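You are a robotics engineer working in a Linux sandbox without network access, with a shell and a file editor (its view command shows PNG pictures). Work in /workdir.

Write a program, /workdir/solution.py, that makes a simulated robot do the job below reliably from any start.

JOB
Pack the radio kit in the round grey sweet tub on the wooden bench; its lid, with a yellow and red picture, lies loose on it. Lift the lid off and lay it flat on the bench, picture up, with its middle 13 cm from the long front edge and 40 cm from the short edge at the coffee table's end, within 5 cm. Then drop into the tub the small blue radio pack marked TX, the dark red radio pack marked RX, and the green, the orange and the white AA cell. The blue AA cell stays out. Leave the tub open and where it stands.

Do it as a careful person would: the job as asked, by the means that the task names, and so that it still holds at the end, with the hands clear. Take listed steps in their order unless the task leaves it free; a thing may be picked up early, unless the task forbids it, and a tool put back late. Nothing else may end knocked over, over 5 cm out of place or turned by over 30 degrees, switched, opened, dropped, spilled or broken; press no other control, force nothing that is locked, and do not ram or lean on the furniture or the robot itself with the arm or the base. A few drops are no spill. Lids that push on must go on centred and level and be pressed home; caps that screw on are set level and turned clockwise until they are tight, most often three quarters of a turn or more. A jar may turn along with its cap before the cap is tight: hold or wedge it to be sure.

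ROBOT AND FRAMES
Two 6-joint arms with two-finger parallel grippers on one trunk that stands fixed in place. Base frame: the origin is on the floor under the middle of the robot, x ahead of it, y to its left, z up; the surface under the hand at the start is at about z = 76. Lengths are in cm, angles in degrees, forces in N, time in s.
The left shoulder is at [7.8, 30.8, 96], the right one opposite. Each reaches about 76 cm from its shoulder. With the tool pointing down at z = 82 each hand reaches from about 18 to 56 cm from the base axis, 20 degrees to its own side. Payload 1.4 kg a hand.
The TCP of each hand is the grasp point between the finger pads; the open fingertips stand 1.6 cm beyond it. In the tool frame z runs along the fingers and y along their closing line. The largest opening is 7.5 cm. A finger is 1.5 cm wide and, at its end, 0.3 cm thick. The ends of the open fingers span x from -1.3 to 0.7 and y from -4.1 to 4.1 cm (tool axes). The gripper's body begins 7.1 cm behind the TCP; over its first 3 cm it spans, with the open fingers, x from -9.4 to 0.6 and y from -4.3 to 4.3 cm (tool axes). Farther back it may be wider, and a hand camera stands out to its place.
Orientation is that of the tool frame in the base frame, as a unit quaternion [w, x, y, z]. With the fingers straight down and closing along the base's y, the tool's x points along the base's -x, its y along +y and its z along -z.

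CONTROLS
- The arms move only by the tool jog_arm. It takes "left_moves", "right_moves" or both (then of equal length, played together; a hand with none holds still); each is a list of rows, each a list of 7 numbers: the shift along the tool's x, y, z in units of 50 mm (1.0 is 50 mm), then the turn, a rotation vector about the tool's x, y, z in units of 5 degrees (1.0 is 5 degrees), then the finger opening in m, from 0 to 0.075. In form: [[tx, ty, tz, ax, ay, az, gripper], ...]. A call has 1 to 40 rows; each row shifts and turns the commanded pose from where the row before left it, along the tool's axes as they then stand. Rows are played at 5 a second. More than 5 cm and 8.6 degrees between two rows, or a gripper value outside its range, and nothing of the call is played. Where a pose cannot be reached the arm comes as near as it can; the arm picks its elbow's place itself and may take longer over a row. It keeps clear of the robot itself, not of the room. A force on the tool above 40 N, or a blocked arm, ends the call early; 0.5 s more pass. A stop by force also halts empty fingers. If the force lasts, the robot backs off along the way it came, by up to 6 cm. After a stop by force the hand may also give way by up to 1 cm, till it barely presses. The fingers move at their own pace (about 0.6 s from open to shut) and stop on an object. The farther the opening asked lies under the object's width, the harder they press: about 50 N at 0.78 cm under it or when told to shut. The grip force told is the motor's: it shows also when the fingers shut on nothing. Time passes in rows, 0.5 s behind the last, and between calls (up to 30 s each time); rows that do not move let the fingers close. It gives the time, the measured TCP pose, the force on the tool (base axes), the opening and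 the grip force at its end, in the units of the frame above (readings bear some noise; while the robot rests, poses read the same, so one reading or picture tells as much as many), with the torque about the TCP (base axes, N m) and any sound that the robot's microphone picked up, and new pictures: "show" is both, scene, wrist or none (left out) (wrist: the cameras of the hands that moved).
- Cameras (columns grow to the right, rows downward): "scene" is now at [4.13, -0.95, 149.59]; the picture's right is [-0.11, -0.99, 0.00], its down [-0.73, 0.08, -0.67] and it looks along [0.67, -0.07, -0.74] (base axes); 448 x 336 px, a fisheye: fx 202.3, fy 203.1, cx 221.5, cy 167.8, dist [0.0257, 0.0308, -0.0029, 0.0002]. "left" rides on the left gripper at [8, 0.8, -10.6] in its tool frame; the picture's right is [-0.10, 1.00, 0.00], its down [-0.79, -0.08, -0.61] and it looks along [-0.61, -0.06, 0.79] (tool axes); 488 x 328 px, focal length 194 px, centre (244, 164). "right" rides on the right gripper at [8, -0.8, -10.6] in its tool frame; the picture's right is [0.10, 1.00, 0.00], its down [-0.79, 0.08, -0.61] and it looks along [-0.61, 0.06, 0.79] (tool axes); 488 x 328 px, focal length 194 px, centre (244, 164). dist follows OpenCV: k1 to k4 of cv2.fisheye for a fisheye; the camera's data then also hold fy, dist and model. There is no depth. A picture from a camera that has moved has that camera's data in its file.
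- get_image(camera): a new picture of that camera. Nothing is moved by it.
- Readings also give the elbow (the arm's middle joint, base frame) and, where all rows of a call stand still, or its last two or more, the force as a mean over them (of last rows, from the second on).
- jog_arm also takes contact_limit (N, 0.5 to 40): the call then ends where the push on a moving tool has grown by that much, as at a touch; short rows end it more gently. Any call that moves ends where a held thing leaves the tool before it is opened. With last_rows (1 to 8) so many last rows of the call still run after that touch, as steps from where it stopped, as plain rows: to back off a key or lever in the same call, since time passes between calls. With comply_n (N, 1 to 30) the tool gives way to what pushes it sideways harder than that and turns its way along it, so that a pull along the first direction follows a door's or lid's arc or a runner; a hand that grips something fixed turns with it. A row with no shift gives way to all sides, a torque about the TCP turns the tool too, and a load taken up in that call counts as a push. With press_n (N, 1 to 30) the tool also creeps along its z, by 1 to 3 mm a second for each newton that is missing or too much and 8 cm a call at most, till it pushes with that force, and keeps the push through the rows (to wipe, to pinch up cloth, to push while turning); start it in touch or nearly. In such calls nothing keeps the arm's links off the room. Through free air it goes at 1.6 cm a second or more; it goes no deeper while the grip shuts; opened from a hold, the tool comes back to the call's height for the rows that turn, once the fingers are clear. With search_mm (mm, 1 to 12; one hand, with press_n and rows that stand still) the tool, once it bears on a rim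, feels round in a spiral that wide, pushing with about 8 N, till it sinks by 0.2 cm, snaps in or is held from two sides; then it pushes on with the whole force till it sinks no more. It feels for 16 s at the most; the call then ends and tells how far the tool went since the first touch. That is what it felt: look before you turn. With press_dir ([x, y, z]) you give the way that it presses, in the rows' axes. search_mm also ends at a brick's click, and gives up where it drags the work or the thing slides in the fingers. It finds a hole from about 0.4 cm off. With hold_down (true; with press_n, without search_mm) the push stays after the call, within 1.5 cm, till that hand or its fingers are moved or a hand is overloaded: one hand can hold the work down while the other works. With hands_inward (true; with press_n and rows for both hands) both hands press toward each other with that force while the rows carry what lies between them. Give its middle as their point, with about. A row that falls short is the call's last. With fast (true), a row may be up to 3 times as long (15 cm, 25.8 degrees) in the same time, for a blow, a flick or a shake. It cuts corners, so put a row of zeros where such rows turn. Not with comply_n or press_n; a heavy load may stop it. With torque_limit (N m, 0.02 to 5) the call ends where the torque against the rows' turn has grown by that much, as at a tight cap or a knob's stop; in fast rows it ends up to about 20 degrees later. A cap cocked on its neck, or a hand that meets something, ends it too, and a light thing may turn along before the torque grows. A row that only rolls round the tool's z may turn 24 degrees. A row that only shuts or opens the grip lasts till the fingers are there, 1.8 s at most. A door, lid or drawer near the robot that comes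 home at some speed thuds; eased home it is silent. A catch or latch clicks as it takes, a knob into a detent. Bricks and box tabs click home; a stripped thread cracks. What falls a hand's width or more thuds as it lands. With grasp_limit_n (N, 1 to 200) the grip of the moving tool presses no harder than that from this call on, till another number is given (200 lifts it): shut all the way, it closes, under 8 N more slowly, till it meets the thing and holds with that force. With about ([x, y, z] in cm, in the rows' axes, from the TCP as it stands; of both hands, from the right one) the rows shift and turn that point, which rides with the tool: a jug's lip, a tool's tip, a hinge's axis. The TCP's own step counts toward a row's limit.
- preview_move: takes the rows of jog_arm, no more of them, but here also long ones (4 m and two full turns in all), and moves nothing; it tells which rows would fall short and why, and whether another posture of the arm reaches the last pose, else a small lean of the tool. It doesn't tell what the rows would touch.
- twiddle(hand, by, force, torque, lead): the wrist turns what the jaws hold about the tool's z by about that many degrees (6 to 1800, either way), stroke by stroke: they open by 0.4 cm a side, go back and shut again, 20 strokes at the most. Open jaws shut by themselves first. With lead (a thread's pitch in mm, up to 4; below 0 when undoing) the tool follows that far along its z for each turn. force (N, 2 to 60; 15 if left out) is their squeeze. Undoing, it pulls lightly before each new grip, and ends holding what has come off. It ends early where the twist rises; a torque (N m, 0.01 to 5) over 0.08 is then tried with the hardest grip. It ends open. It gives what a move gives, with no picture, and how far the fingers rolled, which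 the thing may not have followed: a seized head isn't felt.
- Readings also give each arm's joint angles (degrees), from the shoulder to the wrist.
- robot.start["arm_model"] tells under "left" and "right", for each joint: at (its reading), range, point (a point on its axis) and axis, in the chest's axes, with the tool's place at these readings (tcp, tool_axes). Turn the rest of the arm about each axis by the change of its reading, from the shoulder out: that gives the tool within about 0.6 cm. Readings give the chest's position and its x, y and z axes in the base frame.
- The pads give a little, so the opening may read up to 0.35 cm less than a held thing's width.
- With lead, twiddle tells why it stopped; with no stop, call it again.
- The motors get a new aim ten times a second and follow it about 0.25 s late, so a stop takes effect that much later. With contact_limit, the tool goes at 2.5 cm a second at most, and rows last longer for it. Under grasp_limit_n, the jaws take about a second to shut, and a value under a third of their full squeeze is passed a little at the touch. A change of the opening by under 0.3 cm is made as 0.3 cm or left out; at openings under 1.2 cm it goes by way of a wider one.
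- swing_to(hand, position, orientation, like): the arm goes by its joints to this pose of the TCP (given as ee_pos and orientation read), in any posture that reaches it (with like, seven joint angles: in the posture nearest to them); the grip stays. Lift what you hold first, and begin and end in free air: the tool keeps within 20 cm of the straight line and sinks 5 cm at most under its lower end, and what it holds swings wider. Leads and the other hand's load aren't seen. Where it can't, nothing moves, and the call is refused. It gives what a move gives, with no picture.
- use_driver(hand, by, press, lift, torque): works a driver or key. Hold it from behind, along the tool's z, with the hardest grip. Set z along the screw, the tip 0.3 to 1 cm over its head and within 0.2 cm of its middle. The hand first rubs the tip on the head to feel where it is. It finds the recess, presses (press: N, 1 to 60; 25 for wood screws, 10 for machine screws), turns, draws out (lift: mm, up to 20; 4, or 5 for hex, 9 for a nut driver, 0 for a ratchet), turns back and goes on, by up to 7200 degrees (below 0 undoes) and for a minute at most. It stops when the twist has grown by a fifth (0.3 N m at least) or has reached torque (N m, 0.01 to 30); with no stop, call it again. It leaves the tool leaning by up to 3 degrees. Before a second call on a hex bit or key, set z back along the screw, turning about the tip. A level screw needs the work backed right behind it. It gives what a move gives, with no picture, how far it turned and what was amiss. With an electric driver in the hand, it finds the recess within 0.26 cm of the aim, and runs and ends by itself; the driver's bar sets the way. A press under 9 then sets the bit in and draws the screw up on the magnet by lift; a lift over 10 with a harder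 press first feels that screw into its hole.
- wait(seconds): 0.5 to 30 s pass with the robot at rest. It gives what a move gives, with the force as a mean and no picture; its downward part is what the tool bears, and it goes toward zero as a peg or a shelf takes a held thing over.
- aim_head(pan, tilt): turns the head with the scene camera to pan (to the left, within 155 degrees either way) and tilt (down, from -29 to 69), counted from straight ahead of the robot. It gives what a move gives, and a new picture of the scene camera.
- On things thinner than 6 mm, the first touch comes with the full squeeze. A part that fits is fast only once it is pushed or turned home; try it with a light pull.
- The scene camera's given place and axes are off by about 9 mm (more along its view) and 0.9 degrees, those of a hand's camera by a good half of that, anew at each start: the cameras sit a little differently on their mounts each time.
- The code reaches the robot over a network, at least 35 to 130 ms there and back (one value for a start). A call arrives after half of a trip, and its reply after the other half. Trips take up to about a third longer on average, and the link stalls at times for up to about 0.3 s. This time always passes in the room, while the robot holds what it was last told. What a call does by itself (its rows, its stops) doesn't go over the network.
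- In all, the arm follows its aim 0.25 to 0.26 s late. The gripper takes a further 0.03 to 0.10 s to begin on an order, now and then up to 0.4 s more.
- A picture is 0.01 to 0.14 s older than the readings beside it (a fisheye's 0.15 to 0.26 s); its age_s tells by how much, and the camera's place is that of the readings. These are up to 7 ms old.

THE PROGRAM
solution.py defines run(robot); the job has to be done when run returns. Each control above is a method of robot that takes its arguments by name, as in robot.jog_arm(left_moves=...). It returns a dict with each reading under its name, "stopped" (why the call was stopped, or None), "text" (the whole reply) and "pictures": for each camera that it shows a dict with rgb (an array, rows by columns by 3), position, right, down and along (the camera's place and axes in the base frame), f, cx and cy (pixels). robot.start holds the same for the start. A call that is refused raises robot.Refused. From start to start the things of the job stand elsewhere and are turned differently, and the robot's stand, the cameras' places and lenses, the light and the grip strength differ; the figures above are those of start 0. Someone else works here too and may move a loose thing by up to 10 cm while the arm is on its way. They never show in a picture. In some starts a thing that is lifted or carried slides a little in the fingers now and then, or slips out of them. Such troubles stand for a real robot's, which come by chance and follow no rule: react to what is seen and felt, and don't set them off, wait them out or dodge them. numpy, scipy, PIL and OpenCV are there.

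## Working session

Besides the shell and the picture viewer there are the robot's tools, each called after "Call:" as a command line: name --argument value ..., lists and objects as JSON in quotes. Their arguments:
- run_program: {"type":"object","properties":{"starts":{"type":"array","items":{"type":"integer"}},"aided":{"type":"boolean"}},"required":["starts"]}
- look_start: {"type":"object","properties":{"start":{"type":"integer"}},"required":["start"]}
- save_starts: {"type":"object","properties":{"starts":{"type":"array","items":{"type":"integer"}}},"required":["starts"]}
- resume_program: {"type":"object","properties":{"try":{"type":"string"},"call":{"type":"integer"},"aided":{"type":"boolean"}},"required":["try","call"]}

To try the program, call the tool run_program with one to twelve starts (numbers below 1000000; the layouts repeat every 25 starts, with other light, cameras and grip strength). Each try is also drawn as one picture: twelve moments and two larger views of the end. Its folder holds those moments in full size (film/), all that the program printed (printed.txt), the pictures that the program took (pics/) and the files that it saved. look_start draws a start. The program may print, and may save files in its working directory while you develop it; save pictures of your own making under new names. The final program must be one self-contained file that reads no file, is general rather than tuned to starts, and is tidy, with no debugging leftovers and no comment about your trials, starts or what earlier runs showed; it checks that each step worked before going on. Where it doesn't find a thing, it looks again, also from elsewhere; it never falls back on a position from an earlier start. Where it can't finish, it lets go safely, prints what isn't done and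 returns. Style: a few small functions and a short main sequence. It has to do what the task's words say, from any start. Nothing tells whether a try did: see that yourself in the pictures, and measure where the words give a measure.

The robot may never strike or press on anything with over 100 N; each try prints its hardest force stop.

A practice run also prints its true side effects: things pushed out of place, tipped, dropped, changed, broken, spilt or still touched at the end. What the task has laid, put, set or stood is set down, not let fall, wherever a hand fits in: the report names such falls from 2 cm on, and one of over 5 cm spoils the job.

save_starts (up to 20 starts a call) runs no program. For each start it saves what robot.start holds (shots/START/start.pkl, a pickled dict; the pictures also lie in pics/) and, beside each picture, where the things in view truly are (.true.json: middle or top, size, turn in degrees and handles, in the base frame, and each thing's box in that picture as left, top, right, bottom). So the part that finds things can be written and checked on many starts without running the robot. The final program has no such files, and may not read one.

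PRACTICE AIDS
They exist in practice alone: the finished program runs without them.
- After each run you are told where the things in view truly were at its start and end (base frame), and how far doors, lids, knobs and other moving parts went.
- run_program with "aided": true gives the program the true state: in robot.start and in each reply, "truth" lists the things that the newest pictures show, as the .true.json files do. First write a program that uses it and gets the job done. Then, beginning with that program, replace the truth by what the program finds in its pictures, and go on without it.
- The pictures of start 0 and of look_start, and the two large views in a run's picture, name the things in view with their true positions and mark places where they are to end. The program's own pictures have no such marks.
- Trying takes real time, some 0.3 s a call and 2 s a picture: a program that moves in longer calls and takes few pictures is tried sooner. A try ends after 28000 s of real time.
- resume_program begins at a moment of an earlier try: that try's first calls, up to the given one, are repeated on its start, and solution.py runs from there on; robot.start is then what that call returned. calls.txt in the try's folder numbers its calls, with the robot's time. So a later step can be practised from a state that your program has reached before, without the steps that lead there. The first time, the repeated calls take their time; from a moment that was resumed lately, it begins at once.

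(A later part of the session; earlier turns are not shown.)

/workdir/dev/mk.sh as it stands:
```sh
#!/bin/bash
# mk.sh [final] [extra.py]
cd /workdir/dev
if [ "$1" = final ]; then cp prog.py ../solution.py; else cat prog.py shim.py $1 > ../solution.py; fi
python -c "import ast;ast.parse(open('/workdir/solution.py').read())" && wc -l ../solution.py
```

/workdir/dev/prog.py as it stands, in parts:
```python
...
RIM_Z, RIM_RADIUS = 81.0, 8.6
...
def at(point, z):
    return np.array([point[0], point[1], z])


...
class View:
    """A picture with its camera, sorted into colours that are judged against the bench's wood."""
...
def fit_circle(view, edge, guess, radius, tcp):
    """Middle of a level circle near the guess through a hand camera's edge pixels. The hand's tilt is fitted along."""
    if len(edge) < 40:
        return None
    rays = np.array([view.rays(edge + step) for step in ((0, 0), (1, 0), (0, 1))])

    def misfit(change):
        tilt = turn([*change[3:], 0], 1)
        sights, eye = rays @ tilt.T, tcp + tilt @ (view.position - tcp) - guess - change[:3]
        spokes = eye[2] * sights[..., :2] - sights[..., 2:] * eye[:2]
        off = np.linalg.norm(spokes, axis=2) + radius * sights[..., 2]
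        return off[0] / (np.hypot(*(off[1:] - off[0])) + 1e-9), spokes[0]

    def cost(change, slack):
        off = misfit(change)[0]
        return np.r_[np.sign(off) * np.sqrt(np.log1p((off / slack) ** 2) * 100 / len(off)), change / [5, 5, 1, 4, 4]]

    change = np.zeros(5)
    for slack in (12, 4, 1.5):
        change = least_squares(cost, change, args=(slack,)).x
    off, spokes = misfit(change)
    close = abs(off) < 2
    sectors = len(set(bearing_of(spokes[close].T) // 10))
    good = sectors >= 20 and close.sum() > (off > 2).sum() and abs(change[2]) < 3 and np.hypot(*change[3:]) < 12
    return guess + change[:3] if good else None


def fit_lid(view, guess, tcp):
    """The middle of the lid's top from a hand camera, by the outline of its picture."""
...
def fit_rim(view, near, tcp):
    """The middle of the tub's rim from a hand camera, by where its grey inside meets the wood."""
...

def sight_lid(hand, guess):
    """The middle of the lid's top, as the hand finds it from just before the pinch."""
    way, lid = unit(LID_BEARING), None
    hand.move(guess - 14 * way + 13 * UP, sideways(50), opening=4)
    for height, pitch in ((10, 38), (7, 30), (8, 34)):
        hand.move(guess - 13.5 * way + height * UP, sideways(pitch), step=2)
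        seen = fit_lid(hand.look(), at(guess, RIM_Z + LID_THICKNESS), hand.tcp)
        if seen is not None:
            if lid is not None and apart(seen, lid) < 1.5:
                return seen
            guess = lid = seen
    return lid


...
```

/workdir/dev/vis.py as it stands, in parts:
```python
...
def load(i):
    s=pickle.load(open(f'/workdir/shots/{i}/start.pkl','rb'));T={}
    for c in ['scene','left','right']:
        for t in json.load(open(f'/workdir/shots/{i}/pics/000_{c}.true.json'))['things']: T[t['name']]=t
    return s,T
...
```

Call:
run_program --starts '[20,21,22,23,24,90,91,92,93,94]'

```text
start 20: the program ran to its end; ended at 220 s after 152 calls; force stops 0; side effects: none; picture: runs/026_start20/film.png
truly, at the start (base frame, cm): sweet tub lid middle [40.7, 4.0, 81.3], turned -90.0 degrees; green AA cell middle [38.8, -20.1, 76.7], turned 152.0 degrees; sweet tub middle [43.0, 5.0, 78.5], turned -90.0 degrees; orange AA cell middle [50.1, -24.6, 76.7], turned -84.0 degrees; white AA cell middle [50.6, -32.2, 76.7], turned 64.0 degrees; radio receiver middle [43.5, -12.0, 77.3], turned -90.0 degrees; radio transmitter middle [31.5, -12.0, 77.3], turned -90.0 degrees; radio transmitter power button middle [28.4, -12.0, 78.7], slid to -0.0 (shut 0.0, open 0.2); copy button middle [57.4, -17.1, 79.9], slid to -0.0 (shut 0.0, open 0.2); cable test button middle [58.6, 42.0, 80.5], slid to -0.0 (shut 0.0, open 0.2); backup drive power switch middle [59.6, -14.2, 80.0], turned to -12.0 degrees (shut -12.0, open 12.0); card backup drive middle [59.5, -17.5, 77.8], turned -101.0 degrees; red memory card middle [61.3, -17.9, 79.5], turned -101.0 degrees; erase button middle [59.4, -7.3, 80.5], slid to -0.0 (shut 0.0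, open 0.2); cell test button middle [62.0, -31.4, 78.5], slid to -0.0 (shut 0.0, open 0.2); cable tester power switch middle [59.9, 53.1, 80.6], turned to -12.0 degrees (shut -12.0, open 12.0)
truly, at the end (base frame, cm): sweet tub lid middle [41.0, 29.6, 76.2], turned -90.0 degrees; test bench top [63.5, -5.0, 76.0], turned -90.0 degrees; sweet tub middle [42.9, 5.0, 78.5], turned -90.0 degrees; radio receiver middle [42.4, 4.6, 77.7], turned -46.0 degrees; radio transmitter middle [39.5, 7.3, 77.7], turned -42.0 degrees; blue AA cell middle [58.0, -45.8, 76.7], turned -55.0 degrees; clear adapter pack middle [61.5, -57.5, 76.8], turned -99.0 degrees; cell test button middle [62.0, -31.4, 78.5], slid to -0.0 (shut 0.0, open 0.2); sponge middle [61.5, -69.0, 77.6]; cell tester middle [63.5, -29.5, 77.6], turned -80.0 degrees
truly, parts that move: radio transmitter power button slides from 0 (shut) to 2 (open) mm: -0 at the start, -0 to -0 on the way, -0 at the end; copy button slides from 0 (shut) to 2 (open) mm: -0 at the start, -0 to -0 on the way, -0 at the end; cable test button slides from 0 (shut) to 2 (open) mm: -0 at the start, -0 to -0 on the way, -0 at the end; backup drive power switch turns from -12 (shut) to 12 (open) degrees: -12 at the start, -12 to -12 on the way, -12 at the end; erase button slides from 0 (shut) to 2 (open) mm: -0 at the start, -0 to -0 on the way, -0 at the end; cell test button slides from 0 (shut) to 2 (open) mm: -0 at the start, -0 to -0 on the way, -0 at the end; cable tester power switch turns from -12 (shut) to 12 (open) degrees: -12 at the start, -12 to -12 on the way, -12 at the end; stop button slides from 0 (shut) to 2 (open) mm: -0 at the start, -0 to -0 on the way, -0 at the end
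The kit is packed and the lid lies at its place.

start 21: the program ran to its end; ended at 245 s after 168 calls; force stops 0; side effects: none; picture: runs/026_start21/film.png
truly, at the start (base frame, cm): sweet tub lid middle [45.7, 9.0, 81.3], turned -90.0 degrees; green AA cell middle [35.7, -14.7, 76.7], turned -108.0 degrees; sweet tub middle [48.0, 10.0, 78.5], turned -90.0 degrees; orange AA cell middle [55.8, -17.7, 76.7], turned -32.0 degrees; white AA cell middle [49.2, -23.3, 76.7], turned -154.0 degrees; radio receiver middle [48.5, -7.0, 77.3], turned -90.0 degrees; radio transmitter middle [36.5, -7.0, 77.3], turned -90.0 degrees; backup drive power switch middle [64.6, -9.2, 80.0], turned to -12.0 degrees (shut -12.0, open 12.0); card backup drive middle [64.5, -12.5, 77.8], turned -101.0 degrees; cable test button middle [63.6, 47.0, 80.5], slid to -0.0 (shut 0.0, open 0.2); red memory card middle [66.3, -12.9, 79.5], turned -101.0 degrees; erase button middle [64.4, -2.3, 80.5], slid to -0.0 (shut 0.0, open 0.2); stop button middle [64.0, 0.3, 80.5], slid to -0.0 (shut 0.0, open 0.2); record button middle [63.6, 2.9, 80.5], slid to -0.0 (shut 0.0, open 0.2); tone generator power switch middle [63.4, 31.7, 80.4], turned to -12.0 degrees (shut -12.0, open 12.0); cell test button middle [67.0, -26.4, 78.5], slid to -0.0 (shut 0.0, open 0.2)
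truly, at the end (base frame, cm): sweet tub lid middle [45.1, 33.6, 76.2], turned -90.0 degrees; test bench top [68.5, 0.0, 76.0], turned -90.0 degrees; sweet tub middle [48.0, 10.0, 78.5], turned -90.0 degrees; orange AA cell middle [49.8, 6.9, 77.1], turned -46.0 degrees; radio receiver middle [48.0, 9.6, 77.7], turned -44.0 degrees; radio transmitter middle [44.6, 12.3, 77.7], turned -43.0 degrees; blue AA cell middle [63.0, -40.8, 76.7], turned -55.0 degrees; clear adapter pack middle [66.5, -52.5, 76.8], turned -99.0 degrees; sponge middle [66.5, -64.0, 77.6]
truly, parts that move: backup drive power switch turns from -12 (shut) to 12 (open) degrees: -12 at the start, -12 to -12 on the way, -12 at the end; cable test button slides from 0 (shut) to 2 (open) mm: -0 at the start, -0 to -0 on the way, -0 at the end; erase button slides from 0 (shut) to 2 (open) mm: -0 at the start, -0 to -0 on the way, -0 at the end; stop button slides from 0 (shut) to 2 (open) mm: -0 at the start, -0 to -0 on the way, -0 at the end; record button slides from 0 (shut) to 2 (open) mm: -0 at the start, -0 to -0 on the way, -0 at the end; tone generator power switch turns from -12 (shut) to 12 (open) degrees: -12 at the start, -12 to -12 on the way, -12 at the end; cell test button slides from 0 (shut) to 2 (open) mm: -0 at the start, -0 to -0 on the way, -0 at the end; copy button slides from 0 (shut) to 2 (open) mm: -0 at the start, -0 to -0 on the way, -0 at the end
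The kit is packed and the lid lies at its place.

start 22: the program ran to its end; ended at 75 s after 42 calls; force stops 0; side effects: none; picture: runs/026_start22/film.png
truly, at the start (base frame, cm): sweet tub lid middle [45.7, 9.0, 81.3], turned -90.0 degrees; green AA cell middle [40.4, -16.6, 76.7], turned 175.0 degrees; sweet tub middle [48.0, 10.0, 78.5], turned -90.0 degrees; orange AA cell middle [45.3, -28.5, 76.7], turned -157.0 degrees; white AA cell middle [56.6, -19.3, 76.7], turned -18.0 degrees; radio receiver middle [48.5, -7.0, 77.3], turned -90.0 degrees; radio transmitter middle [36.5, -7.0, 77.3], turned -90.0 degrees; recorder power switch middle [63.3, 5.6, 80.6], turned to -12.0 degrees (shut -12.0, open 12.0); backup drive power switch middle [64.6, -9.2, 80.0], turned to -12.0 degrees (shut -12.0, open 12.0); record button middle [63.6, 2.9, 80.5], slid to -0.0 (shut 0.0, open 0.2); card backup drive middle [64.5, -12.5, 77.8], turned -101.0 degrees; erase button middle [64.4, -2.3, 80.5], slid to -0.0 (shut 0.0, open 0.2); stop button middle [64.0, 0.3, 80.5], slid to -0.0 (shut 0.0, open 0.2); red memory card middle [66.3, -12.9, 79.5], turned -101.0 degrees; level meter power button middle [66.1, 17.8, 79.1], slid to -0.0 (shut 0.0, open 0.2); pitch knob middle [64.6, 27.5, 80.9], turned to 135.0 degrees (shut 0.0, open 270.0)
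truly, at the end (base frame, cm): sweet tub lid middle [45.5, 33.9, 76.2], turned -90.0 degrees; test bench top [68.5, 0.0, 76.0], turned -90.0 degrees; green AA cell middle [40.4, -16.6, 76.7], turned 175.0 degrees; sweet tub middle [48.1, 10.3, 78.5], turned -90.0 degrees; orange AA cell middle [45.3, -28.5, 76.7], turned -157.0 degrees; white AA cell middle [56.6, -19.3, 76.7], turned -18.0 degrees; radio receiver middle [48.5, -7.0, 77.3], turned -90.0 degrees; radio transmitter middle [36.5, -7.0, 77.3], turned -90.0 degrees; blue AA cell middle [63.0, -40.8, 76.7], turned -55.0 degrees; clear adapter pack middle [66.5, -52.5, 76.8], turned -99.0 degrees; sponge middle [66.5, -64.0, 77.6]
truly, parts that move: recorder power switch turns from -12 (shut) to 12 (open) degrees: -12 at the start, -12 to -12 on the way, -12 at the end; backup drive power switch turns from -12 (shut) to 12 (open) degrees: -12 at the start, -12 to -12 on the way, -12 at the end; record button slides from 0 (shut) to 2 (open) mm: -0 at the start, -0 to -0 on the way, -0 at the end; erase button slides from 0 (shut) to 2 (open) mm: -0 at the start, -0 to -0 on the way, -0 at the end; stop button slides from 0 (shut) to 2 (open) mm: -0 at the start, -0 to -0 on the way, -0 at the end; level meter power button slides from 0 (shut) to 2 (open) mm: -0 at the start, -0 to -0 on the way, -0 at the end; pitch knob turns from 0 (shut) to 270 (open) degrees: 135 at the start, 135 to 135 on the way, 135 at the end; copy button slides from 0 (shut) to 2 (open) mm: -0 at the start, -0 to -0 on the way, -0 at the end
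Stopped: the hand camera does not find the tub
Not done: TX pack, RX pack, green cell, orange cell, white cell, last check of the lid

start 23: the program ran to its end; ended at 231 s after 156 calls; force stops 0; side effects: none; picture: runs/026_start23/film.png
truly, at the start (base frame, cm): sweet tub lid middle [45.7, 9.0, 81.3], turned -90.0 degrees; green AA cell middle [36.0, -25.2, 76.7], turned -102.0 degrees; sweet tub middle [48.0, 10.0, 78.5], turned -90.0 degrees; orange AA cell middle [38.4, -18.5, 76.7], turned -88.0 degrees; white AA cell middle [35.2, -13.7, 76.7], turned -32.0 degrees; radio receiver middle [48.5, -7.0, 77.3], turned -90.0 degrees; radio transmitter middle [36.5, -7.0, 77.3], turned -90.0 degrees; backup drive power switch middle [64.6, -9.2, 80.0], turned to -12.0 degrees (shut -12.0, open 12.0); card backup drive middle [64.5, -12.5, 77.8], turned -101.0 degrees; erase button middle [64.4, -2.3, 80.5], slid to -0.0 (shut 0.0, open 0.2); red memory card middle [66.3, -12.9, 79.5], turned -101.0 degrees; stop button middle [64.0, 0.3, 80.5], slid to -0.0 (shut 0.0, open 0.2); cable test button middle [63.6, 47.0, 80.5], slid to -0.0 (shut 0.0, open 0.2); record button middle [63.6, 2.9, 80.5], slid to -0.0 (shut 0.0, open 0.2); tone generator power switch middle [63.4, 31.7, 80.4], turned to -12.0 degrees (shut -12.0, open 12.0)
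truly, at the end (base frame, cm): sweet tub lid middle [45.2, 35.9, 76.2], turned -90.0 degrees; test bench top [68.5, 0.0, 76.0], turned -90.0 degrees; sweet tub middle [48.0, 9.9, 78.5], turned -91.0 degrees; radio receiver middle [47.6, 9.4, 77.7], turned -43.0 degrees; radio transmitter middle [44.8, 12.3, 77.7], turned -47.0 degrees; blue AA cell middle [63.0, -40.8, 76.7], turned -55.0 degrees; clear adapter pack middle [66.5, -52.5, 76.8], turned -99.0 degrees; sponge middle [66.5, -64.0, 77.6]
truly, parts that move: backup drive power switch turns from -12 (shut) to 12 (open) degrees: -12 at the start, -12 to -12 on the way, -12 at the end; erase button slides from 0 (shut) to 2 (open) mm: -0 at the start, -0 to -0 on the way, -0 at the end; stop button slides from 0 (shut) to 2 (open) mm: -0 at the start, -0 to -0 on the way, -0 at the end; cable test button slides from 0 (shut) to 2 (open) mm: -0 at the start, -0 to -0 on the way, -0 at the end; record button slides from 0 (shut) to 2 (open) mm: -0 at the start, -0 to -0 on the way, -0 at the end; tone generator power switch turns from -12 (shut) to 12 (open) degrees: -12 at the start, -12 to -12 on the way, -12 at the end; copy button slides from 0 (shut) to 2 (open) mm: -0 at the start, -0 to -0 on the way, -0 at the end; radio transmitter power button slides from 0 (shut) to 2 (open) mm: -0 at the start, -0 to -0 on the way, -0 at the end
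The kit is packed and the lid lies at its place.

start 24: the program ran to its end; ended at 222 s after 152 calls; force stops 0; side effects: none; picture: runs/026_start24/film.png
truly, at the start (base frame, cm): sweet tub lid middle [40.7, 4.0, 81.3], turned -90.0 degrees; green AA cell middle [39.2, -32.2, 76.7], turned 109.0 degrees; sweet tub middle [43.0, 5.0, 78.5], turned -90.0 degrees; orange AA cell middle [36.7, -23.0, 76.7], turned 94.0 degrees; white AA cell middle [29.5, -26.8, 76.7], turned 175.0 degrees; radio receiver middle [43.5, -12.0, 77.3], turned -90.0 degrees; radio transmitter middle [31.5, -12.0, 77.3], turned -90.0 degrees; radio transmitter power button middle [28.4, -12.0, 78.7], slid to -0.0 (shut 0.0, open 0.2); copy button middle [57.4, -17.1, 79.9], slid to -0.0 (shut 0.0, open 0.2); cable test button middle [58.6, 42.0, 80.5], slid to -0.0 (shut 0.0, open 0.2); backup drive power switch middle [59.6, -14.2, 80.0], turned to -12.0 degrees (shut -12.0, open 12.0); card backup drive middle [59.5, -17.5, 77.8], turned -101.0 degrees; red memory card middle [61.3, -17.9, 79.5], turned -101.0 degrees; cable tester power switch middle [59.9, 53.1, 80.6], turned to -12.0 degrees (shut -12.0, open 12.0); tone generator power switch middle [58.4, 26.7, 80.4], turned to -12.0 degrees (shut -12.0, open 12.0); cell test button middle [62.0, -31.4, 78.5], slid to -0.0 (shut 0.0, open 0.2)
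truly, at the end (base frame, cm): sweet tub lid middle [40.8, 29.1, 76.2], turned -91.0 degrees; test bench top [63.5, -5.0, 76.0], turned -90.0 degrees; sweet tub middle [43.0, 5.0, 78.5], turned -90.0 degrees; radio receiver middle [42.9, 4.7, 77.7], turned -44.0 degrees; radio transmitter middle [40.2, 7.6, 77.7], turned -48.0 degrees; blue AA cell middle [58.0, -45.8, 76.7], turned -55.0 degrees; clear adapter pack middle [61.5, -57.5, 76.8], turned -99.0 degrees; cell test button middle [62.0, -31.4, 78.5], slid to -0.0 (shut 0.0, open 0.2); sponge middle [61.5, -69.0, 77.6]; cell tester middle [63.5, -29.5, 77.6], turned -80.0 degrees
truly, parts that move: radio transmitter power button slides from 0 (shut) to 2 (open) mm: -0 at the start, -0 to -0 on the way, -0 at the end; copy button slides from 0 (shut) to 2 (open) mm: -0 at the start, -0 to -0 on the way, -0 at the end; cable test button slides from 0 (shut) to 2 (open) mm: -0 at the start, -0 to -0 on the way, -0 at the end; backup drive power switch turns from -12 (shut) to 12 (open) degrees: -12 at the start, -12 to -12 on the way, -12 at the end; cable tester power switch turns from -12 (shut) to 12 (open) degrees: -12 at the start, -12 to -12 on the way, -12 at the end; tone generator power switch turns from -12 (shut) to 12 (open) degrees: -12 at the start, -12 to -12 on the way, -12 at the end; cell test button slides from 0 (shut) to 2 (open) mm: -0 at the start, -0 to -0 on the way, -0 at the end; erase button slides from 0 (shut) to 2 (open) mm: -0 at the start, -0 to -0 on the way, -0 at the end
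The kit is packed and the lid lies at its place.

start 90: the program ran to its end; ended at 226 s after 157 calls; force stops 0; side effects: none; picture: runs/026_start90/film.png
truly, at the start (base frame, cm): sweet tub lid middle [45.7, 4.0, 81.3], turned -90.0 degrees; green AA cell middle [34.4, -7.1, 76.7], turned -98.0 degrees; sweet tub middle [48.0, 5.0, 78.5], turned -90.0 degrees; orange AA cell middle [56.5, -26.4, 76.7], turned -146.0 degrees; white AA cell middle [45.7, -26.1, 76.7], turned -98.0 degrees; radio receiver middle [48.5, -12.0, 77.3], turned -90.0 degrees; radio transmitter middle [36.5, -12.0, 77.3], turned -90.0 degrees; backup drive power switch middle [64.6, -14.2, 80.0], turned to -12.0 degrees (shut -12.0, open 12.0); erase button middle [64.4, -7.3, 80.5], slid to -0.0 (shut 0.0, open 0.2); stop button middle [64.0, -4.7, 80.5], slid to -0.0 (shut 0.0, open 0.2); cable test button middle [63.6, 42.0, 80.5], slid to -0.0 (shut 0.0, open 0.2); card backup drive middle [64.5, -17.5, 77.8], turned -101.0 degrees; recorder power switch middle [63.3, 0.6, 80.6], turned to -12.0 degrees (shut -12.0, open 12.0); red memory card middle [66.3, -17.9, 79.5], turned -101.0 degrees; cable tester power switch middle [64.9, 53.1, 80.6], turned to -12.0 degrees (shut -12.0, open 12.0); cable tester middle [67.2, 47.0, 78.2], turned -97.0 degrees
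truly, at the end (base frame, cm): sweet tub lid middle [45.1, 30.3, 76.2], turned -91.0 degrees; test bench top [68.5, -5.0, 76.0], turned -90.0 degrees; green AA cell middle [51.2, -0.6, 77.1], turned -56.0 degrees; sweet tub middle [48.0, 4.9, 78.5], turned -91.0 degrees; orange AA cell middle [49.6, 2.1, 77.1], turned -56.0 degrees; radio receiver middle [47.8, 4.5, 77.7], turned -50.0 degrees; radio transmitter middle [45.2, 7.6, 77.7], turned -52.0 degrees; blue AA cell middle [63.0, -45.8, 76.7], turned -55.0 degrees; clear adapter pack middle [66.5, -57.5, 76.8], turned -99.0 degrees
truly, parts that move: backup drive power switch turns from -12 (shut) to 12 (open) degrees: -12 at the start, -12 to -12 on the way, -12 at the end; erase button slides from 0 (shut) to 2 (open) mm: -0 at the start, -0 to -0 on the way, -0 at the end; stop button slides from 0 (shut) to 2 (open) mm: -0 at the start, -0 to -0 on the way, -0 at the end; cable test button slides from 0 (shut) to 2 (open) mm: -0 at the start, -0 to -0 on the way, -0 at the end; recorder power switch turns from -12 (shut) to 12 (open) degrees: -12 at the start, -12 to -12 on the way, -12 at the end; cable tester power switch turns from -12 (shut) to 12 (open) degrees: -12 at the start, -12 to -12 on the way, -12 at the end; copy button slides from 0 (shut) to 2 (open) mm: -0 at the start, -0 to -0 on the way, -0 at the end; radio transmitter power button slides from 0 (shut) to 2 (open) mm: -0 at the start, -0 to -0 on the way, -0 at the end
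The kit is packed and the lid lies at its place.

start 91: the program ran to its end; ended at 228 s after 161 calls; force stops 0; side effects: none; picture: runs/026_start91/film.png
truly, at the start (base frame, cm): sweet tub lid middle [40.7, 4.0, 81.3], turned -90.0 degrees; green AA cell middle [37.5, -20.4, 76.7], turned -120.0 degrees; sweet tub middle [43.0, 5.0, 78.5], turned -90.0 degrees; orange AA cell middle [44.6, -16.6, 76.7], turned -103.0 degrees; white AA cell middle [32.1, -28.8, 76.7], turned 14.0 degrees; radio receiver middle [43.5, -12.0, 77.3], turned -90.0 degrees; radio transmitter middle [31.5, -12.0, 77.3], turned -90.0 degrees; radio transmitter power button middle [28.4, -12.0, 78.7], slid to -0.0 (shut 0.0, open 0.2); backup drive power switch middle [59.6, -14.2, 80.0], turned to -12.0 degrees (shut -12.0, open 12.0); card backup drive middle [59.5, -17.5, 77.8], turned -101.0 degrees; recorder power switch middle [58.3, 0.6, 80.6], turned to -12.0 degrees (shut -12.0, open 12.0); red memory card middle [61.3, -17.9, 79.5], turned -101.0 degrees; record button middle [58.6, -2.1, 80.5], slid to -0.0 (shut 0.0, open 0.2); cell test button middle [62.0, -31.4, 78.5], slid to -0.0 (shut 0.0, open 0.2); pitch knob middle [59.6, 22.5, 80.9], turned to 135.0 degrees (shut 0.0, open 270.0); level meter power button middle [61.1, 12.8, 79.1], slid to -0.0 (shut 0.0, open 0.2)
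truly, at the end (base frame, cm): sweet tub lid middle [40.3, 30.5, 76.2], turned -89.0 degrees; test bench top [63.5, -5.0, 76.0], turned -90.0 degrees; green AA cell middle [47.1, 0.1, 77.1], turned -48.0 degrees; sweet tub middle [43.0, 5.0, 78.5], turned -90.0 degrees; orange AA cell middle [45.2, 2.5, 77.1], turned -48.0 degrees; white AA cell middle [45.5, 0.7, 77.1], turned 131.0 degrees; radio receiver middle [43.3, 4.7, 77.7], turned -48.0 degrees; radio transmitter middle [39.9, 7.7, 77.7], turned -47.0 degrees; blue AA cell middle [58.0, -45.8, 76.7], turned -55.0 degrees; clear adapter pack middle [61.5, -57.5, 76.8], turned -99.0 degrees; cell test button middle [62.0, -31.4, 78.5], slid to -0.0 (shut 0.0, open 0.2); sponge middle [61.5, -69.0, 77.6]; cell tester middle [63.5, -29.5, 77.6], turned -80.0 degrees
truly, parts that move: radio transmitter power button slides from 0 (shut) to 2 (open) mm: -0 at the start, -0 to -0 on the way, -0 at the end; backup drive power switch turns from -12 (shut) to 12 (open) degrees: -12 at the start, -12 to -12 on the way, -12 at the end; recorder power switch turns from -12 (shut) to 12 (open) degrees: -12 at the start, -12 to -12 on the way, -12 at the end; record button slides from 0 (shut) to 2 (open) mm: -0 at the start, -0 to -0 on the way, -0 at the end; cell test button slides from 0 (shut) to 2 (open) mm: -0 at the start, -0 to -0 on the way, -0 at the end; pitch knob turns from 0 (shut) to 270 (open) degrees: 135 at the start, 135 to 135 on the way, 135 at the end; level meter power button slides from 0 (shut) to 2 (open) mm: -0 at the start, -0 to -0 on the way, -0 at the end; copy button slides from 0 (shut) to 2 (open) mm: -0 at the start, -0 to -0 on the way, -0 at the end
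The kit is packed and the lid lies at its place.

start 92: the program ran to its end; ended at 219 s after 152 calls; force stops 0; side effects: none; picture: runs/026_start92/film.png
truly, at the start (base frame, cm): sweet tub lid middle [40.7, 4.0, 81.3], turned -90.0 degrees; green AA cell middle [36.4, -31.9, 76.7], turned 47.0 degrees; sweet tub middle [43.0, 5.0, 78.5], turned -90.0 degrees; orange AA cell middle [33.9, -19.5, 76.7], turned 138.0 degrees; white AA cell middle [43.0, -30.4, 76.7], turned -29.0 degrees; radio receiver middle [43.5, -12.0, 77.3], turned -90.0 degrees; radio transmitter middle [31.5, -12.0, 77.3], turned -90.0 degrees; radio transmitter power button middle [28.4, -12.0, 78.7], slid to -0.0 (shut 0.0, open 0.2); copy button middle [57.4, -17.1, 79.9], slid to -0.0 (shut 0.0, open 0.2); cable test button middle [58.6, 42.0, 80.5], slid to -0.0 (shut 0.0, open 0.2); backup drive power switch middle [59.6, -14.2, 80.0], turned to -12.0 degrees (shut -12.0, open 12.0); card backup drive middle [59.5, -17.5, 77.8], turned -101.0 degrees; red memory card middle [61.3, -17.9, 79.5], turned -101.0 degrees; erase button middle [59.4, -7.3, 80.5], slid to -0.0 (shut 0.0, open 0.2); tone generator power switch middle [58.4, 26.7, 80.4], turned to -12.0 degrees (shut -12.0, open 12.0); cell test button middle [62.0, -31.4, 78.5], slid to -0.0 (shut 0.0, open 0.2)
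truly, at the end (base frame, cm): sweet tub lid middle [40.3, 29.9, 76.2], turned -91.0 degrees; test bench top [63.5, -5.0, 76.0], turned -90.0 degrees; sweet tub middle [43.0, 5.0, 78.5], turned -90.0 degrees; radio receiver middle [43.3, 5.0, 77.7], turned -49.0 degrees; radio transmitter middle [39.8, 7.6, 77.7], turned -48.0 degrees; blue AA cell middle [58.0, -45.8, 76.7], turned -55.0 degrees; clear adapter pack middle [61.5, -57.5, 76.8], turned -99.0 degrees; cell test button middle [62.0, -31.4, 78.5], slid to -0.0 (shut 0.0, open 0.2); sponge middle [61.5, -69.0, 77.6]; cell tester middle [63.5, -29.5, 77.6], turned -80.0 degrees
truly, parts that move: radio transmitter power button slides from 0 (shut) to 2 (open) mm: -0 at the start, -0 to -0 on the way, -0 at the end; copy button slides from 0 (shut) to 2 (open) mm: -0 at the start, -0 to -0 on the way, -0 at the end; cable test button slides from 0 (shut) to 2 (open) mm: -0 at the start, -0 to -0 on the way, -0 at the end; backup drive power switch turns from -12 (shut) to 12 (open) degrees: -12 at the start, -12 to -12 on the way, -12 at the end; erase button slides from 0 (shut) to 2 (open) mm: -0 at the start, -0 to -0 on the way, -0 at the end; tone generator power switch turns from -12 (shut) to 12 (open) degrees: -12 at the start, -12 to -12 on the way, -12 at the end; cell test button slides from 0 (shut) to 2 (open) mm: -0 at the start, -0 to -0 on the way, -0 at the end; stop button slides from 0 (shut) to 2 (open) mm: -0 at the start, -0 to -0 on the way, -0 at the end
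The kit is packed and the lid lies at its place.

start 93: the program ran to its end; ended at 268 s after 191 calls; force stops 0; side effects: none; picture: runs/026_start93/film.png
truly, at the start (base frame, cm): sweet tub lid middle [40.7, -1.0, 81.3], turned -90.0 degrees; green AA cell middle [37.4, -25.1, 76.7], turned 177.0 degrees; sweet tub middle [43.0, 0.0, 78.5], turned -90.0 degrees; orange AA cell middle [49.8, -28.1, 76.7], turned 110.0 degrees; radio receiver middle [43.5, -17.0, 77.3], turned -90.0 degrees; radio transmitter middle [31.5, -17.0, 77.3], turned -90.0 degrees; radio transmitter power button middle [28.4, -17.0, 78.7], slid to -0.0 (shut 0.0, open 0.2); copy button middle [57.4, -22.1, 79.9], slid to -0.0 (shut 0.0, open 0.2); backup drive power switch middle [59.6, -19.2, 80.0], turned to -12.0 degrees (shut -12.0, open 12.0); erase button middle [59.4, -12.3, 80.5], slid to -0.0 (shut 0.0, open 0.2); cable test button middle [58.6, 37.0, 80.5], slid to -0.0 (shut 0.0, open 0.2); card backup drive middle [59.5, -22.5, 77.8], turned -101.0 degrees; stop button middle [59.0, -9.7, 80.5], slid to -0.0 (shut 0.0, open 0.2); red memory card middle [61.3, -22.9, 79.5], turned -101.0 degrees; record button middle [58.6, -7.1, 80.5], slid to -0.0 (shut 0.0, open 0.2); cable tester power switch middle [59.9, 48.1, 80.6], turned to -12.0 degrees (shut -12.0, open 12.0)
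truly, at the end (base frame, cm): sweet tub lid middle [40.4, 24.0, 76.2], turned -89.0 degrees; sweet tub middle [43.0, 0.0, 78.5], turned -90.0 degrees; radio receiver middle [44.0, 0.1, 77.7], turned -50.0 degrees; radio transmitter middle [40.6, 3.1, 77.7], turned -53.0 degrees; blue AA cell middle [58.0, -50.8, 76.7], turned -55.0 degrees; cell test button middle [62.0, -36.4, 78.5], slid to -0.0 (shut 0.0, open 0.2); clear adapter pack middle [61.5, -62.5, 76.8], turned -99.0 degrees; cell tester middle [63.5, -34.5, 77.6], turned -80.0 degrees; copy button middle [57.4, -22.1, 79.9], slid to -0.0 (shut 0.0, open 0.2)
truly, parts that move: radio transmitter power button slides from 0 (shut) to 2 (open) mm: -0 at the start, -0 to -0 on the way, -0 at the end; copy button slides from 0 (shut) to 2 (open) mm: -0 at the start, -0 to -0 on the way, -0 at the end; backup drive power switch turns from -12 (shut) to 12 (open) degrees: -12 at the start, -12 to -12 on the way, -12 at the end; erase button slides from 0 (shut) to 2 (open) mm: -0 at the start, -0 to -0 on the way, -0 at the end; cable test button slides from 0 (shut) to 2 (open) mm: -0 at the start, -0 to -0 on the way, -0 at the end; stop button slides from 0 (shut) to 2 (open) mm: -0 at the start, -0 to -0 on the way, -0 at the end; record button slides from 0 (shut) to 2 (open) mm: -0 at the start, -0 to -0 on the way, -0 at the end; cable tester power switch turns from -12 (shut) to 12 (open) degrees: -12 at the start, -12 to -12 on the way, -12 at the end
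The kit is packed and the lid lies at its place.

start 94: the program ran to its end; ended at 285 s after 193 calls; force stops 0; side effects: none; picture: runs/026_start94/film.png
truly, at the start (base frame, cm): sweet tub lid middle [40.7, 4.0, 81.3], turned -90.0 degrees; green AA cell middle [41.4, -30.6, 76.7], turned 89.0 degrees; sweet tub middle [43.0, 5.0, 78.5], turned -90.0 degrees; orange AA cell middle [44.6, -17.8, 76.7], turned 104.0 degrees; white AA cell middle [37.7, -18.3, 76.7], turned 142.0 degrees; radio receiver middle [43.5, -12.0, 77.3], turned -90.0 degrees; radio transmitter middle [31.5, -12.0, 77.3], turned -90.0 degrees; radio transmitter power button middle [28.4, -12.0, 78.7], slid to -0.0 (shut 0.0, open 0.2); copy button middle [57.4, -17.1, 79.9], slid to -0.0 (shut 0.0, open 0.2); backup drive power switch middle [59.6, -14.2, 80.0], turned to -12.0 degrees (shut -12.0, open 12.0); card backup drive middle [59.5, -17.5, 77.8], turned -101.0 degrees; red memory card middle [61.3, -17.9, 79.5], turned -101.0 degrees; cable test button middle [58.6, 42.0, 80.5], slid to -0.0 (shut 0.0, open 0.2); erase button middle [59.4, -7.3, 80.5], slid to -0.0 (shut 0.0, open 0.2); stop button middle [59.0, -4.7, 80.5], slid to -0.0 (shut 0.0, open 0.2); cable tester power switch middle [59.9, 53.1, 80.6], turned to -12.0 degrees (shut -12.0, open 12.0)
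truly, at the end (base frame, cm): sweet tub lid middle [39.9, 30.5, 76.2], turned -90.0 degrees; test bench top [63.5, -5.0, 76.0], turned -90.0 degrees; green AA cell middle [46.0, -0.6, 77.1], turned 120.0 degrees; sweet tub middle [43.0, 5.0, 78.5], turned -90.0 degrees; radio receiver middle [42.9, 5.0, 77.7], turned -45.0 degrees; radio transmitter middle [40.5, 8.3, 77.7], turned -44.0 degrees; blue AA cell middle [58.0, -45.8, 76.7], turned -55.0 degrees; clear adapter pack middle [61.5, -57.5, 76.8], turned -99.0 degrees; cell test button middle [62.0, -31.4, 78.5], slid to -0.0 (shut 0.0, open 0.2); sponge middle [61.5, -69.0, 77.6]; cell tester middle [63.5, -29.5, 77.6], turned -80.0 degrees
truly, parts that move: radio transmitter power button slides from 0 (shut) to 2 (open) mm: -0 at the start, -0 to -0 on the way, -0 at the end; copy button slides from 0 (shut) to 2 (open) mm: -0 at the start, -0 to -0 on the way, -0 at the end; backup drive power switch turns from -12 (shut) to 12 (open) degrees: -12 at the start, -12 to -12 on the way, -12 at the end; cable test button slides from 0 (shut) to 2 (open) mm: -0 at the start, -0 to -0 on the way, -0 at the end; erase button slides from 0 (shut) to 2 (open) mm: -0 at the start, -0 to -0 on the way, -0 at the end; stop button slides from 0 (shut) to 2 (open) mm: -0 at the start, -0 to -0 on the way, -0 at the end; cable tester power switch turns from -12 (shut) to 12 (open) degrees: -12 at the start, -12 to -12 on the way, -12 at the end; record button slides from 0 (shut) to 2 (open) mm: -0 at the start, -0 to -0 on the way, -0 at the end
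The kit is packed and the lid lies at its place.
```

```bash
cd /workdir/runs/026_start22; ls pics; cat calls.txt | tail -22 | cut -c1-200; python - <<'EOF'
import cv2,glob,numpy as np
fs=sorted(glob.glob('pics/*_right.png'))[-5:]+sorted(glob.glob('pics/*_scene.png'))[-1:]
ims=[]
for f in fs:
    im=cv2.resize(cv2.imread(f),(488,328));cv2.putText(im,f,(3,14),0,.5,(0,0,255));ims.append(im)
cv2.imwrite('/tmp/m1.png',np.vstack([np.hstack(ims[:3]),np.hstack(ims[3:])]))
EOF
```

```text
000_left.json
000_left.png
000_right.json
000_right.png
000_scene.json
000_scene.png
004_right.json
004_right.png
005_scene.json
005_scene.png
009_right.json
009_right.png
011_right.json
011_right.png
037_scene.json
037_scene.png
041_right.json
041_right.png
043_right.json
043_right.png
045_right.json
045_right.png
047_right.json
047_right.png
050_right.json
050_right.png
21 37.7 s jog_arm
22 38.9 s jog_arm
23 41.0 s jog_arm
24 43.2 s jog_arm
25 44.4 s jog_arm
26 46.0 s jog_arm
27 49.9 s jog_arm
28 53.5 s jog_arm
29 54.6 s aim_head
30 56.7 s jog_arm
31 62.2 s jog_arm
32 62.3 s get_image
33 63.6 s jog_arm
34 63.6 s get_image
35 65.0 s jog_arm
36 65.1 s get_image
37 66.7 s jog_arm
38 66.8 s get_image
39 68.4 s jog_arm
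40 68.5 s get_image
41 73.7 s jog_arm
42 74.7 s jog_arm
```

View /tmp/m1.png

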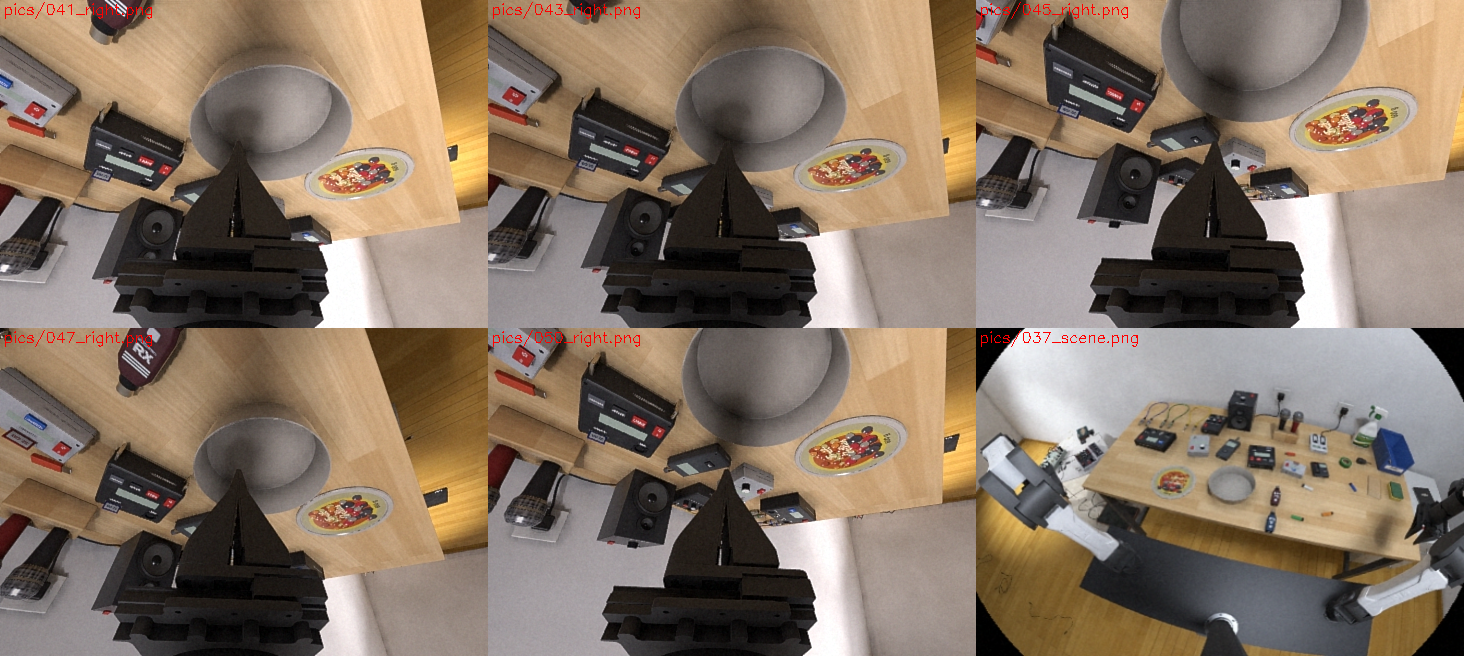

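```bash
cd /workdir/dev; ./mk.sh; cat t18.py; cat look.py
```

```text
785 ../solution.py
import sys,pickle,time
import prog,prog_v2
from prog import *
from collections import Counter
from multiprocessing import Pool
S=pickle.load(open('tubviews2.pkl','rb'))
def f(i):
    s=S[i];t=at(np.array(s['T']['sweet tub']['centre']),RIM_Z);v=View(s['pic'])
    g=np.random.default_rng(i);near=t+g.uniform(0,10)*unit(g.uniform(0,360))
    old=prog_v2.fit_circle(v,'grey','grey',t,RIM_RADIUS,s['tcp'])
    return fit_rim(v,near,s['tcp']),find_tub(v,near),t,old
with Pool(2) as p:R=p.map(f,range(len(S)))
C=Counter();bad=[]
for i,(s,(m,g,t,o)) in enumerate(zip(S,R)):
    C[s['held'][:9],'fit',m is not None]+=1;C[s['held'][:9],'find',g is not None]+=1
    if m is None:bad.append(i)
for k in sorted(C):
    if not k[2]:print(k,C[k])
e=np.array([m-t for m,g,t,o in R if m is not None]);print('fit err',e.mean(0),e.std(0),abs(e).max(0))
e=np.array([m-o for m,g,t,o in R if m is not None and o is not None]);print('vs old',e.mean(0),e.std(0),abs(e).max(0))
e=np.array([g-t for m,g,t,o in R if g is not None]);print('find err',e.mean(0),e.std(0),abs(e).max(0))
print([(S[i]['run'],S[i]['n']) for i in bad]);pickle.dump(bad,open('/tmp/bad.pkl','wb'))
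# look.py run n1 n2 ... : wrist pictures of those calls, with the colour masks beneath
import sys,pickle
from prog import *
COL=dict(wood=(120,100,70),grey=(255,255,255),blue=(0,80,255),red=(255,0,0),green=(0,255,0),orange=(255,140,0))
L={l[0]:l for l in pickle.load(open(f'../runs/{sys.argv[1]}/log.pkl','rb'))};a=[];b=[]
for n in sys.argv[2:]:
    pic=L[int(n)][3];v=View(pic);o=np.zeros_like(pic['rgb'])
    for k in COL:o[v.masks[k]]=COL[k]
    im=pic['rgb'].copy();cv2.putText(im,n,(3,14),0,.5,(0,255,255));a.append(im[:220,54:434]);b.append(o[:220,54:434])
cv2.imwrite('/tmp/m2.png',np.vstack([np.hstack(a),np.hstack(b)])[...,::-1])
```

Call:
run_program --starts '[22]' --aided true

```text
start 22: the program ran to its end; ended at 76 s after 43 calls; force stops 0; side effects: none; picture: runs/027_start22/film.png
truly, at the start (base frame, cm): sweet tub lid middle [45.7, 9.0, 81.3], turned -90.0 degrees; green AA cell middle [40.4, -16.6, 76.7], turned 175.0 degrees; sweet tub middle [48.0, 10.0, 78.5], turned -90.0 degrees; orange AA cell middle [45.3, -28.5, 76.7], turned -157.0 degrees; white AA cell middle [56.6, -19.3, 76.7], turned -18.0 degrees; radio receiver middle [48.5, -7.0, 77.3], turned -90.0 degrees; radio transmitter middle [36.5, -7.0, 77.3], turned -90.0 degrees; recorder power switch middle [63.3, 5.6, 80.6], turned to -12.0 degrees (shut -12.0, open 12.0); backup drive power switch middle [64.6, -9.2, 80.0], turned to -12.0 degrees (shut -12.0, open 12.0); record button middle [63.6, 2.9, 80.5], slid to -0.0 (shut 0.0, open 0.2); card backup drive middle [64.5, -12.5, 77.8], turned -101.0 degrees; erase button middle [64.4, -2.3, 80.5], slid to -0.0 (shut 0.0, open 0.2); stop button middle [64.0, 0.3, 80.5], slid to -0.0 (shut 0.0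, open 0.2); red memory card middle [66.3, -12.9, 79.5], turned -101.0 degrees; level meter power button middle [66.1, 17.8, 79.1], slid to -0.0 (shut 0.0, open 0.2); pitch knob middle [64.6, 27.5, 80.9], turned to 135.0 degrees (shut 0.0, open 270.0)
truly, at the end (base frame, cm): sweet tub lid middle [45.7, 34.1, 76.2], turned -90.0 degrees; test bench top [68.5, 0.0, 76.0], turned -90.0 degrees; green AA cell middle [40.4, -16.6, 76.7], turned 175.0 degrees; sweet tub middle [48.0, 10.3, 78.5], turned -91.0 degrees; orange AA cell middle [45.3, -28.5, 76.7], turned -157.0 degrees; white AA cell middle [56.6, -19.3, 76.7], turned -18.0 degrees; radio receiver middle [48.5, -7.0, 77.3], turned -90.0 degrees; radio transmitter middle [36.5, -7.0, 77.3], turned -90.0 degrees; blue AA cell middle [63.0, -40.8, 76.7], turned -55.0 degrees; clear adapter pack middle [66.5, -52.5, 76.8], turned -99.0 degrees; sponge middle [66.5, -64.0, 77.6]
truly, parts that move: recorder power switch turns from -12 (shut) to 12 (open) degrees: -12 at the start, -12 to -12 on the way, -12 at the end; backup drive power switch turns from -12 (shut) to 12 (open) degrees: -12 at the start, -12 to -12 on the way, -12 at the end; record button slides from 0 (shut) to 2 (open) mm: -0 at the start, -0 to -0 on the way, -0 at the end; erase button slides from 0 (shut) to 2 (open) mm: -0 at the start, -0 to -0 on the way, -0 at the end; stop button slides from 0 (shut) to 2 (open) mm: -0 at the start, -0 to -0 on the way, -0 at the end; level meter power button slides from 0 (shut) to 2 (open) mm: -0 at the start, -0 to -0 on the way, -0 at the end; pitch knob turns from 0 (shut) to 270 (open) degrees: 135 at the start, 135 to 135 on the way, 135 at the end; copy button slides from 0 (shut) to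 2 (open) mm: -0 at the start, -0 to -0 on the way, -0 at the end
Stopped: the hand camera does not find the tub
Not done: TX pack, RX pack, green cell, orange cell, white cell, last check of the lid
```

```bash
cd /workdir/runs; grep -E 'fit_rim|find_lens|overview|mv look|fit_lid' 027_start22/trace.txt | head -30 | cut -c1-200
```

```text
  3 find_lens [  7.95  -0.23 -10.7 ]
  4 overview corner [33.97 73.06] goal [46.3  32.85 76.  ] lid [46.95  7.65 81.5 ] tub None | true [45.7, 9.0, 81.3] 0 t0 | true [48.0, 10.0, 78.5] 0 t0
  7 fit_lid [44.58 10.46 83.65] | true [45.7, 9.0, 81.3] 0 t0
  9 fit_lid [44.43 10.58 83.81] | true [45.7, 9.0, 81.3] 0 t0
 30 overview corner [34.01 73.06] goal [46.32 32.85 76.  ] lid [47.1  32.55 76.5 ] tub [49.05  8.85 81.  ] | true [45.7, 34.1, 76.2] 0 t0 | true [48.0, 10.3, 78.5] -1 t0
 32   mv look x1 [45.88  6.02 89.24] err [-0.2  -0.15  0.24] w 0.0 F [-6.2, -6.6, -2.8]  
 33 fit_rim None | true [48.0, 10.3, 78.5] -1 t0
 34   mv look x1 [46.62  6.68 89.05] err [-0.2  -0.16 -0.95] w 0.0 F [-1.1, -1.5, -1.2]  
 35 fit_rim None | true [48.0, 10.3, 78.5] -1 t0
 36   mv look x1 [49.02  8.59 92.94] err [-0.03 -0.26 -0.06] w 0.0 F [2.4, 1.4, -0.6]  
 37 fit_rim None | true [48.0, 10.3, 78.5] -1 t0
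 38   mv look x1 [44.    4.44 92.  ] err [0.15 0.28 0.  ] w 0.0 F [6.6, 5.6, 1.7]  
 39 fit_rim None | true [48.0, 10.3, 78.5] -1 t0
 40   mv look x1 [47.51  7.46 96.25] err [-0.06 -0.05  0.25] w 0.0 F [5.3, 4.6, 2.0]  
 41 fit_rim None | true [48.0, 10.3, 78.5] -1 t0
```

```bash
cd /workdir/dev; cat > t30.py <<'EOF'
import sys,pickle,inspect
import prog
from prog import *
np.set_printoptions(precision=2,suppress=True)
src=inspect.getsource(prog.fit_circle).replace("    return guess + change[:3] if good","    print('   guess',guess,'change',change,'sectors',sectors,'close',close.sum(),'out',(off>2).sum(),'n',len(off))\n    return guess + change[:3] if good")
exec(src,prog.__dict__)
for r in sys.argv[1:]:
  for n,fn,cur,pic,tcp,axes,T in pickle.load(open(f'../runs/{r}/log.pkl','rb')):
    v=View(pic);t=at(np.array(T['sweet tub']['centre']),RIM_Z)
    if fn=='look':print(n,tcp,'lean',round(np.degrees(np.arccos(-axes[2,2]))),prog.fit_rim(v,t,tcp),t)
    if fn=='sight_lid':print(n,'lid',prog.fit_lid(v,at(np.array(T['sweet tub lid']['centre']),81.5),tcp))
EOF
python t30.py 027_start22; python look.py 027_start22 33 35 37 39
```

```text
   guess [45.7  9.  81.5] change [-1.12  1.46  2.15 -4.76  2.98] sectors 35 close 133 out 0 n 141
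7 lid [44.58 10.46 83.65]
   guess [45.7  9.  81.5] change [-1.27  1.58  2.31 -4.85  2.33] sectors 36 close 151 out 0 n 151
9 lid [44.43 10.58 83.81]
   guess [48.3 12.9 81. ] change [-0.76 -0.95  1.33 -4.33  3.49] sectors 19 close 165 out 0 n 165
33 [45.88  6.02 89.24] lean 22 None [48.  10.3 81. ]
   guess [48.3 12.9 81. ] change [-0.76 -0.97  1.57 -4.34  3.95] sectors 18 close 171 out 0 n 171
35 [46.62  6.68 89.05] lean 25 None [48.  10.3 81. ]
   guess [51.6  16.95 81.  ] change [-2.17 -4.31  1.81 -3.05 -1.12] sectors 17 close 108 out 4 n 113
37 [49.02  8.59 92.94] lean 34 None [48.  10.3 81. ]
   guess [48.6 13.2 81. ] change [-1.02 -1.23  1.32 -3.77  3.41] sectors 19 close 139 out 0 n 139
39 [44.    4.44 92.  ] lean 20 None [48.  10.3 81. ]
   guess [51.45 16.95 81.  ] change [-2.99 -4.99  1.95 -4.01  1.18] sectors 19 close 126 out 6 n 132
41 [47.51  7.46 96.25] lean 34 None [48.  10.3 81. ]
```

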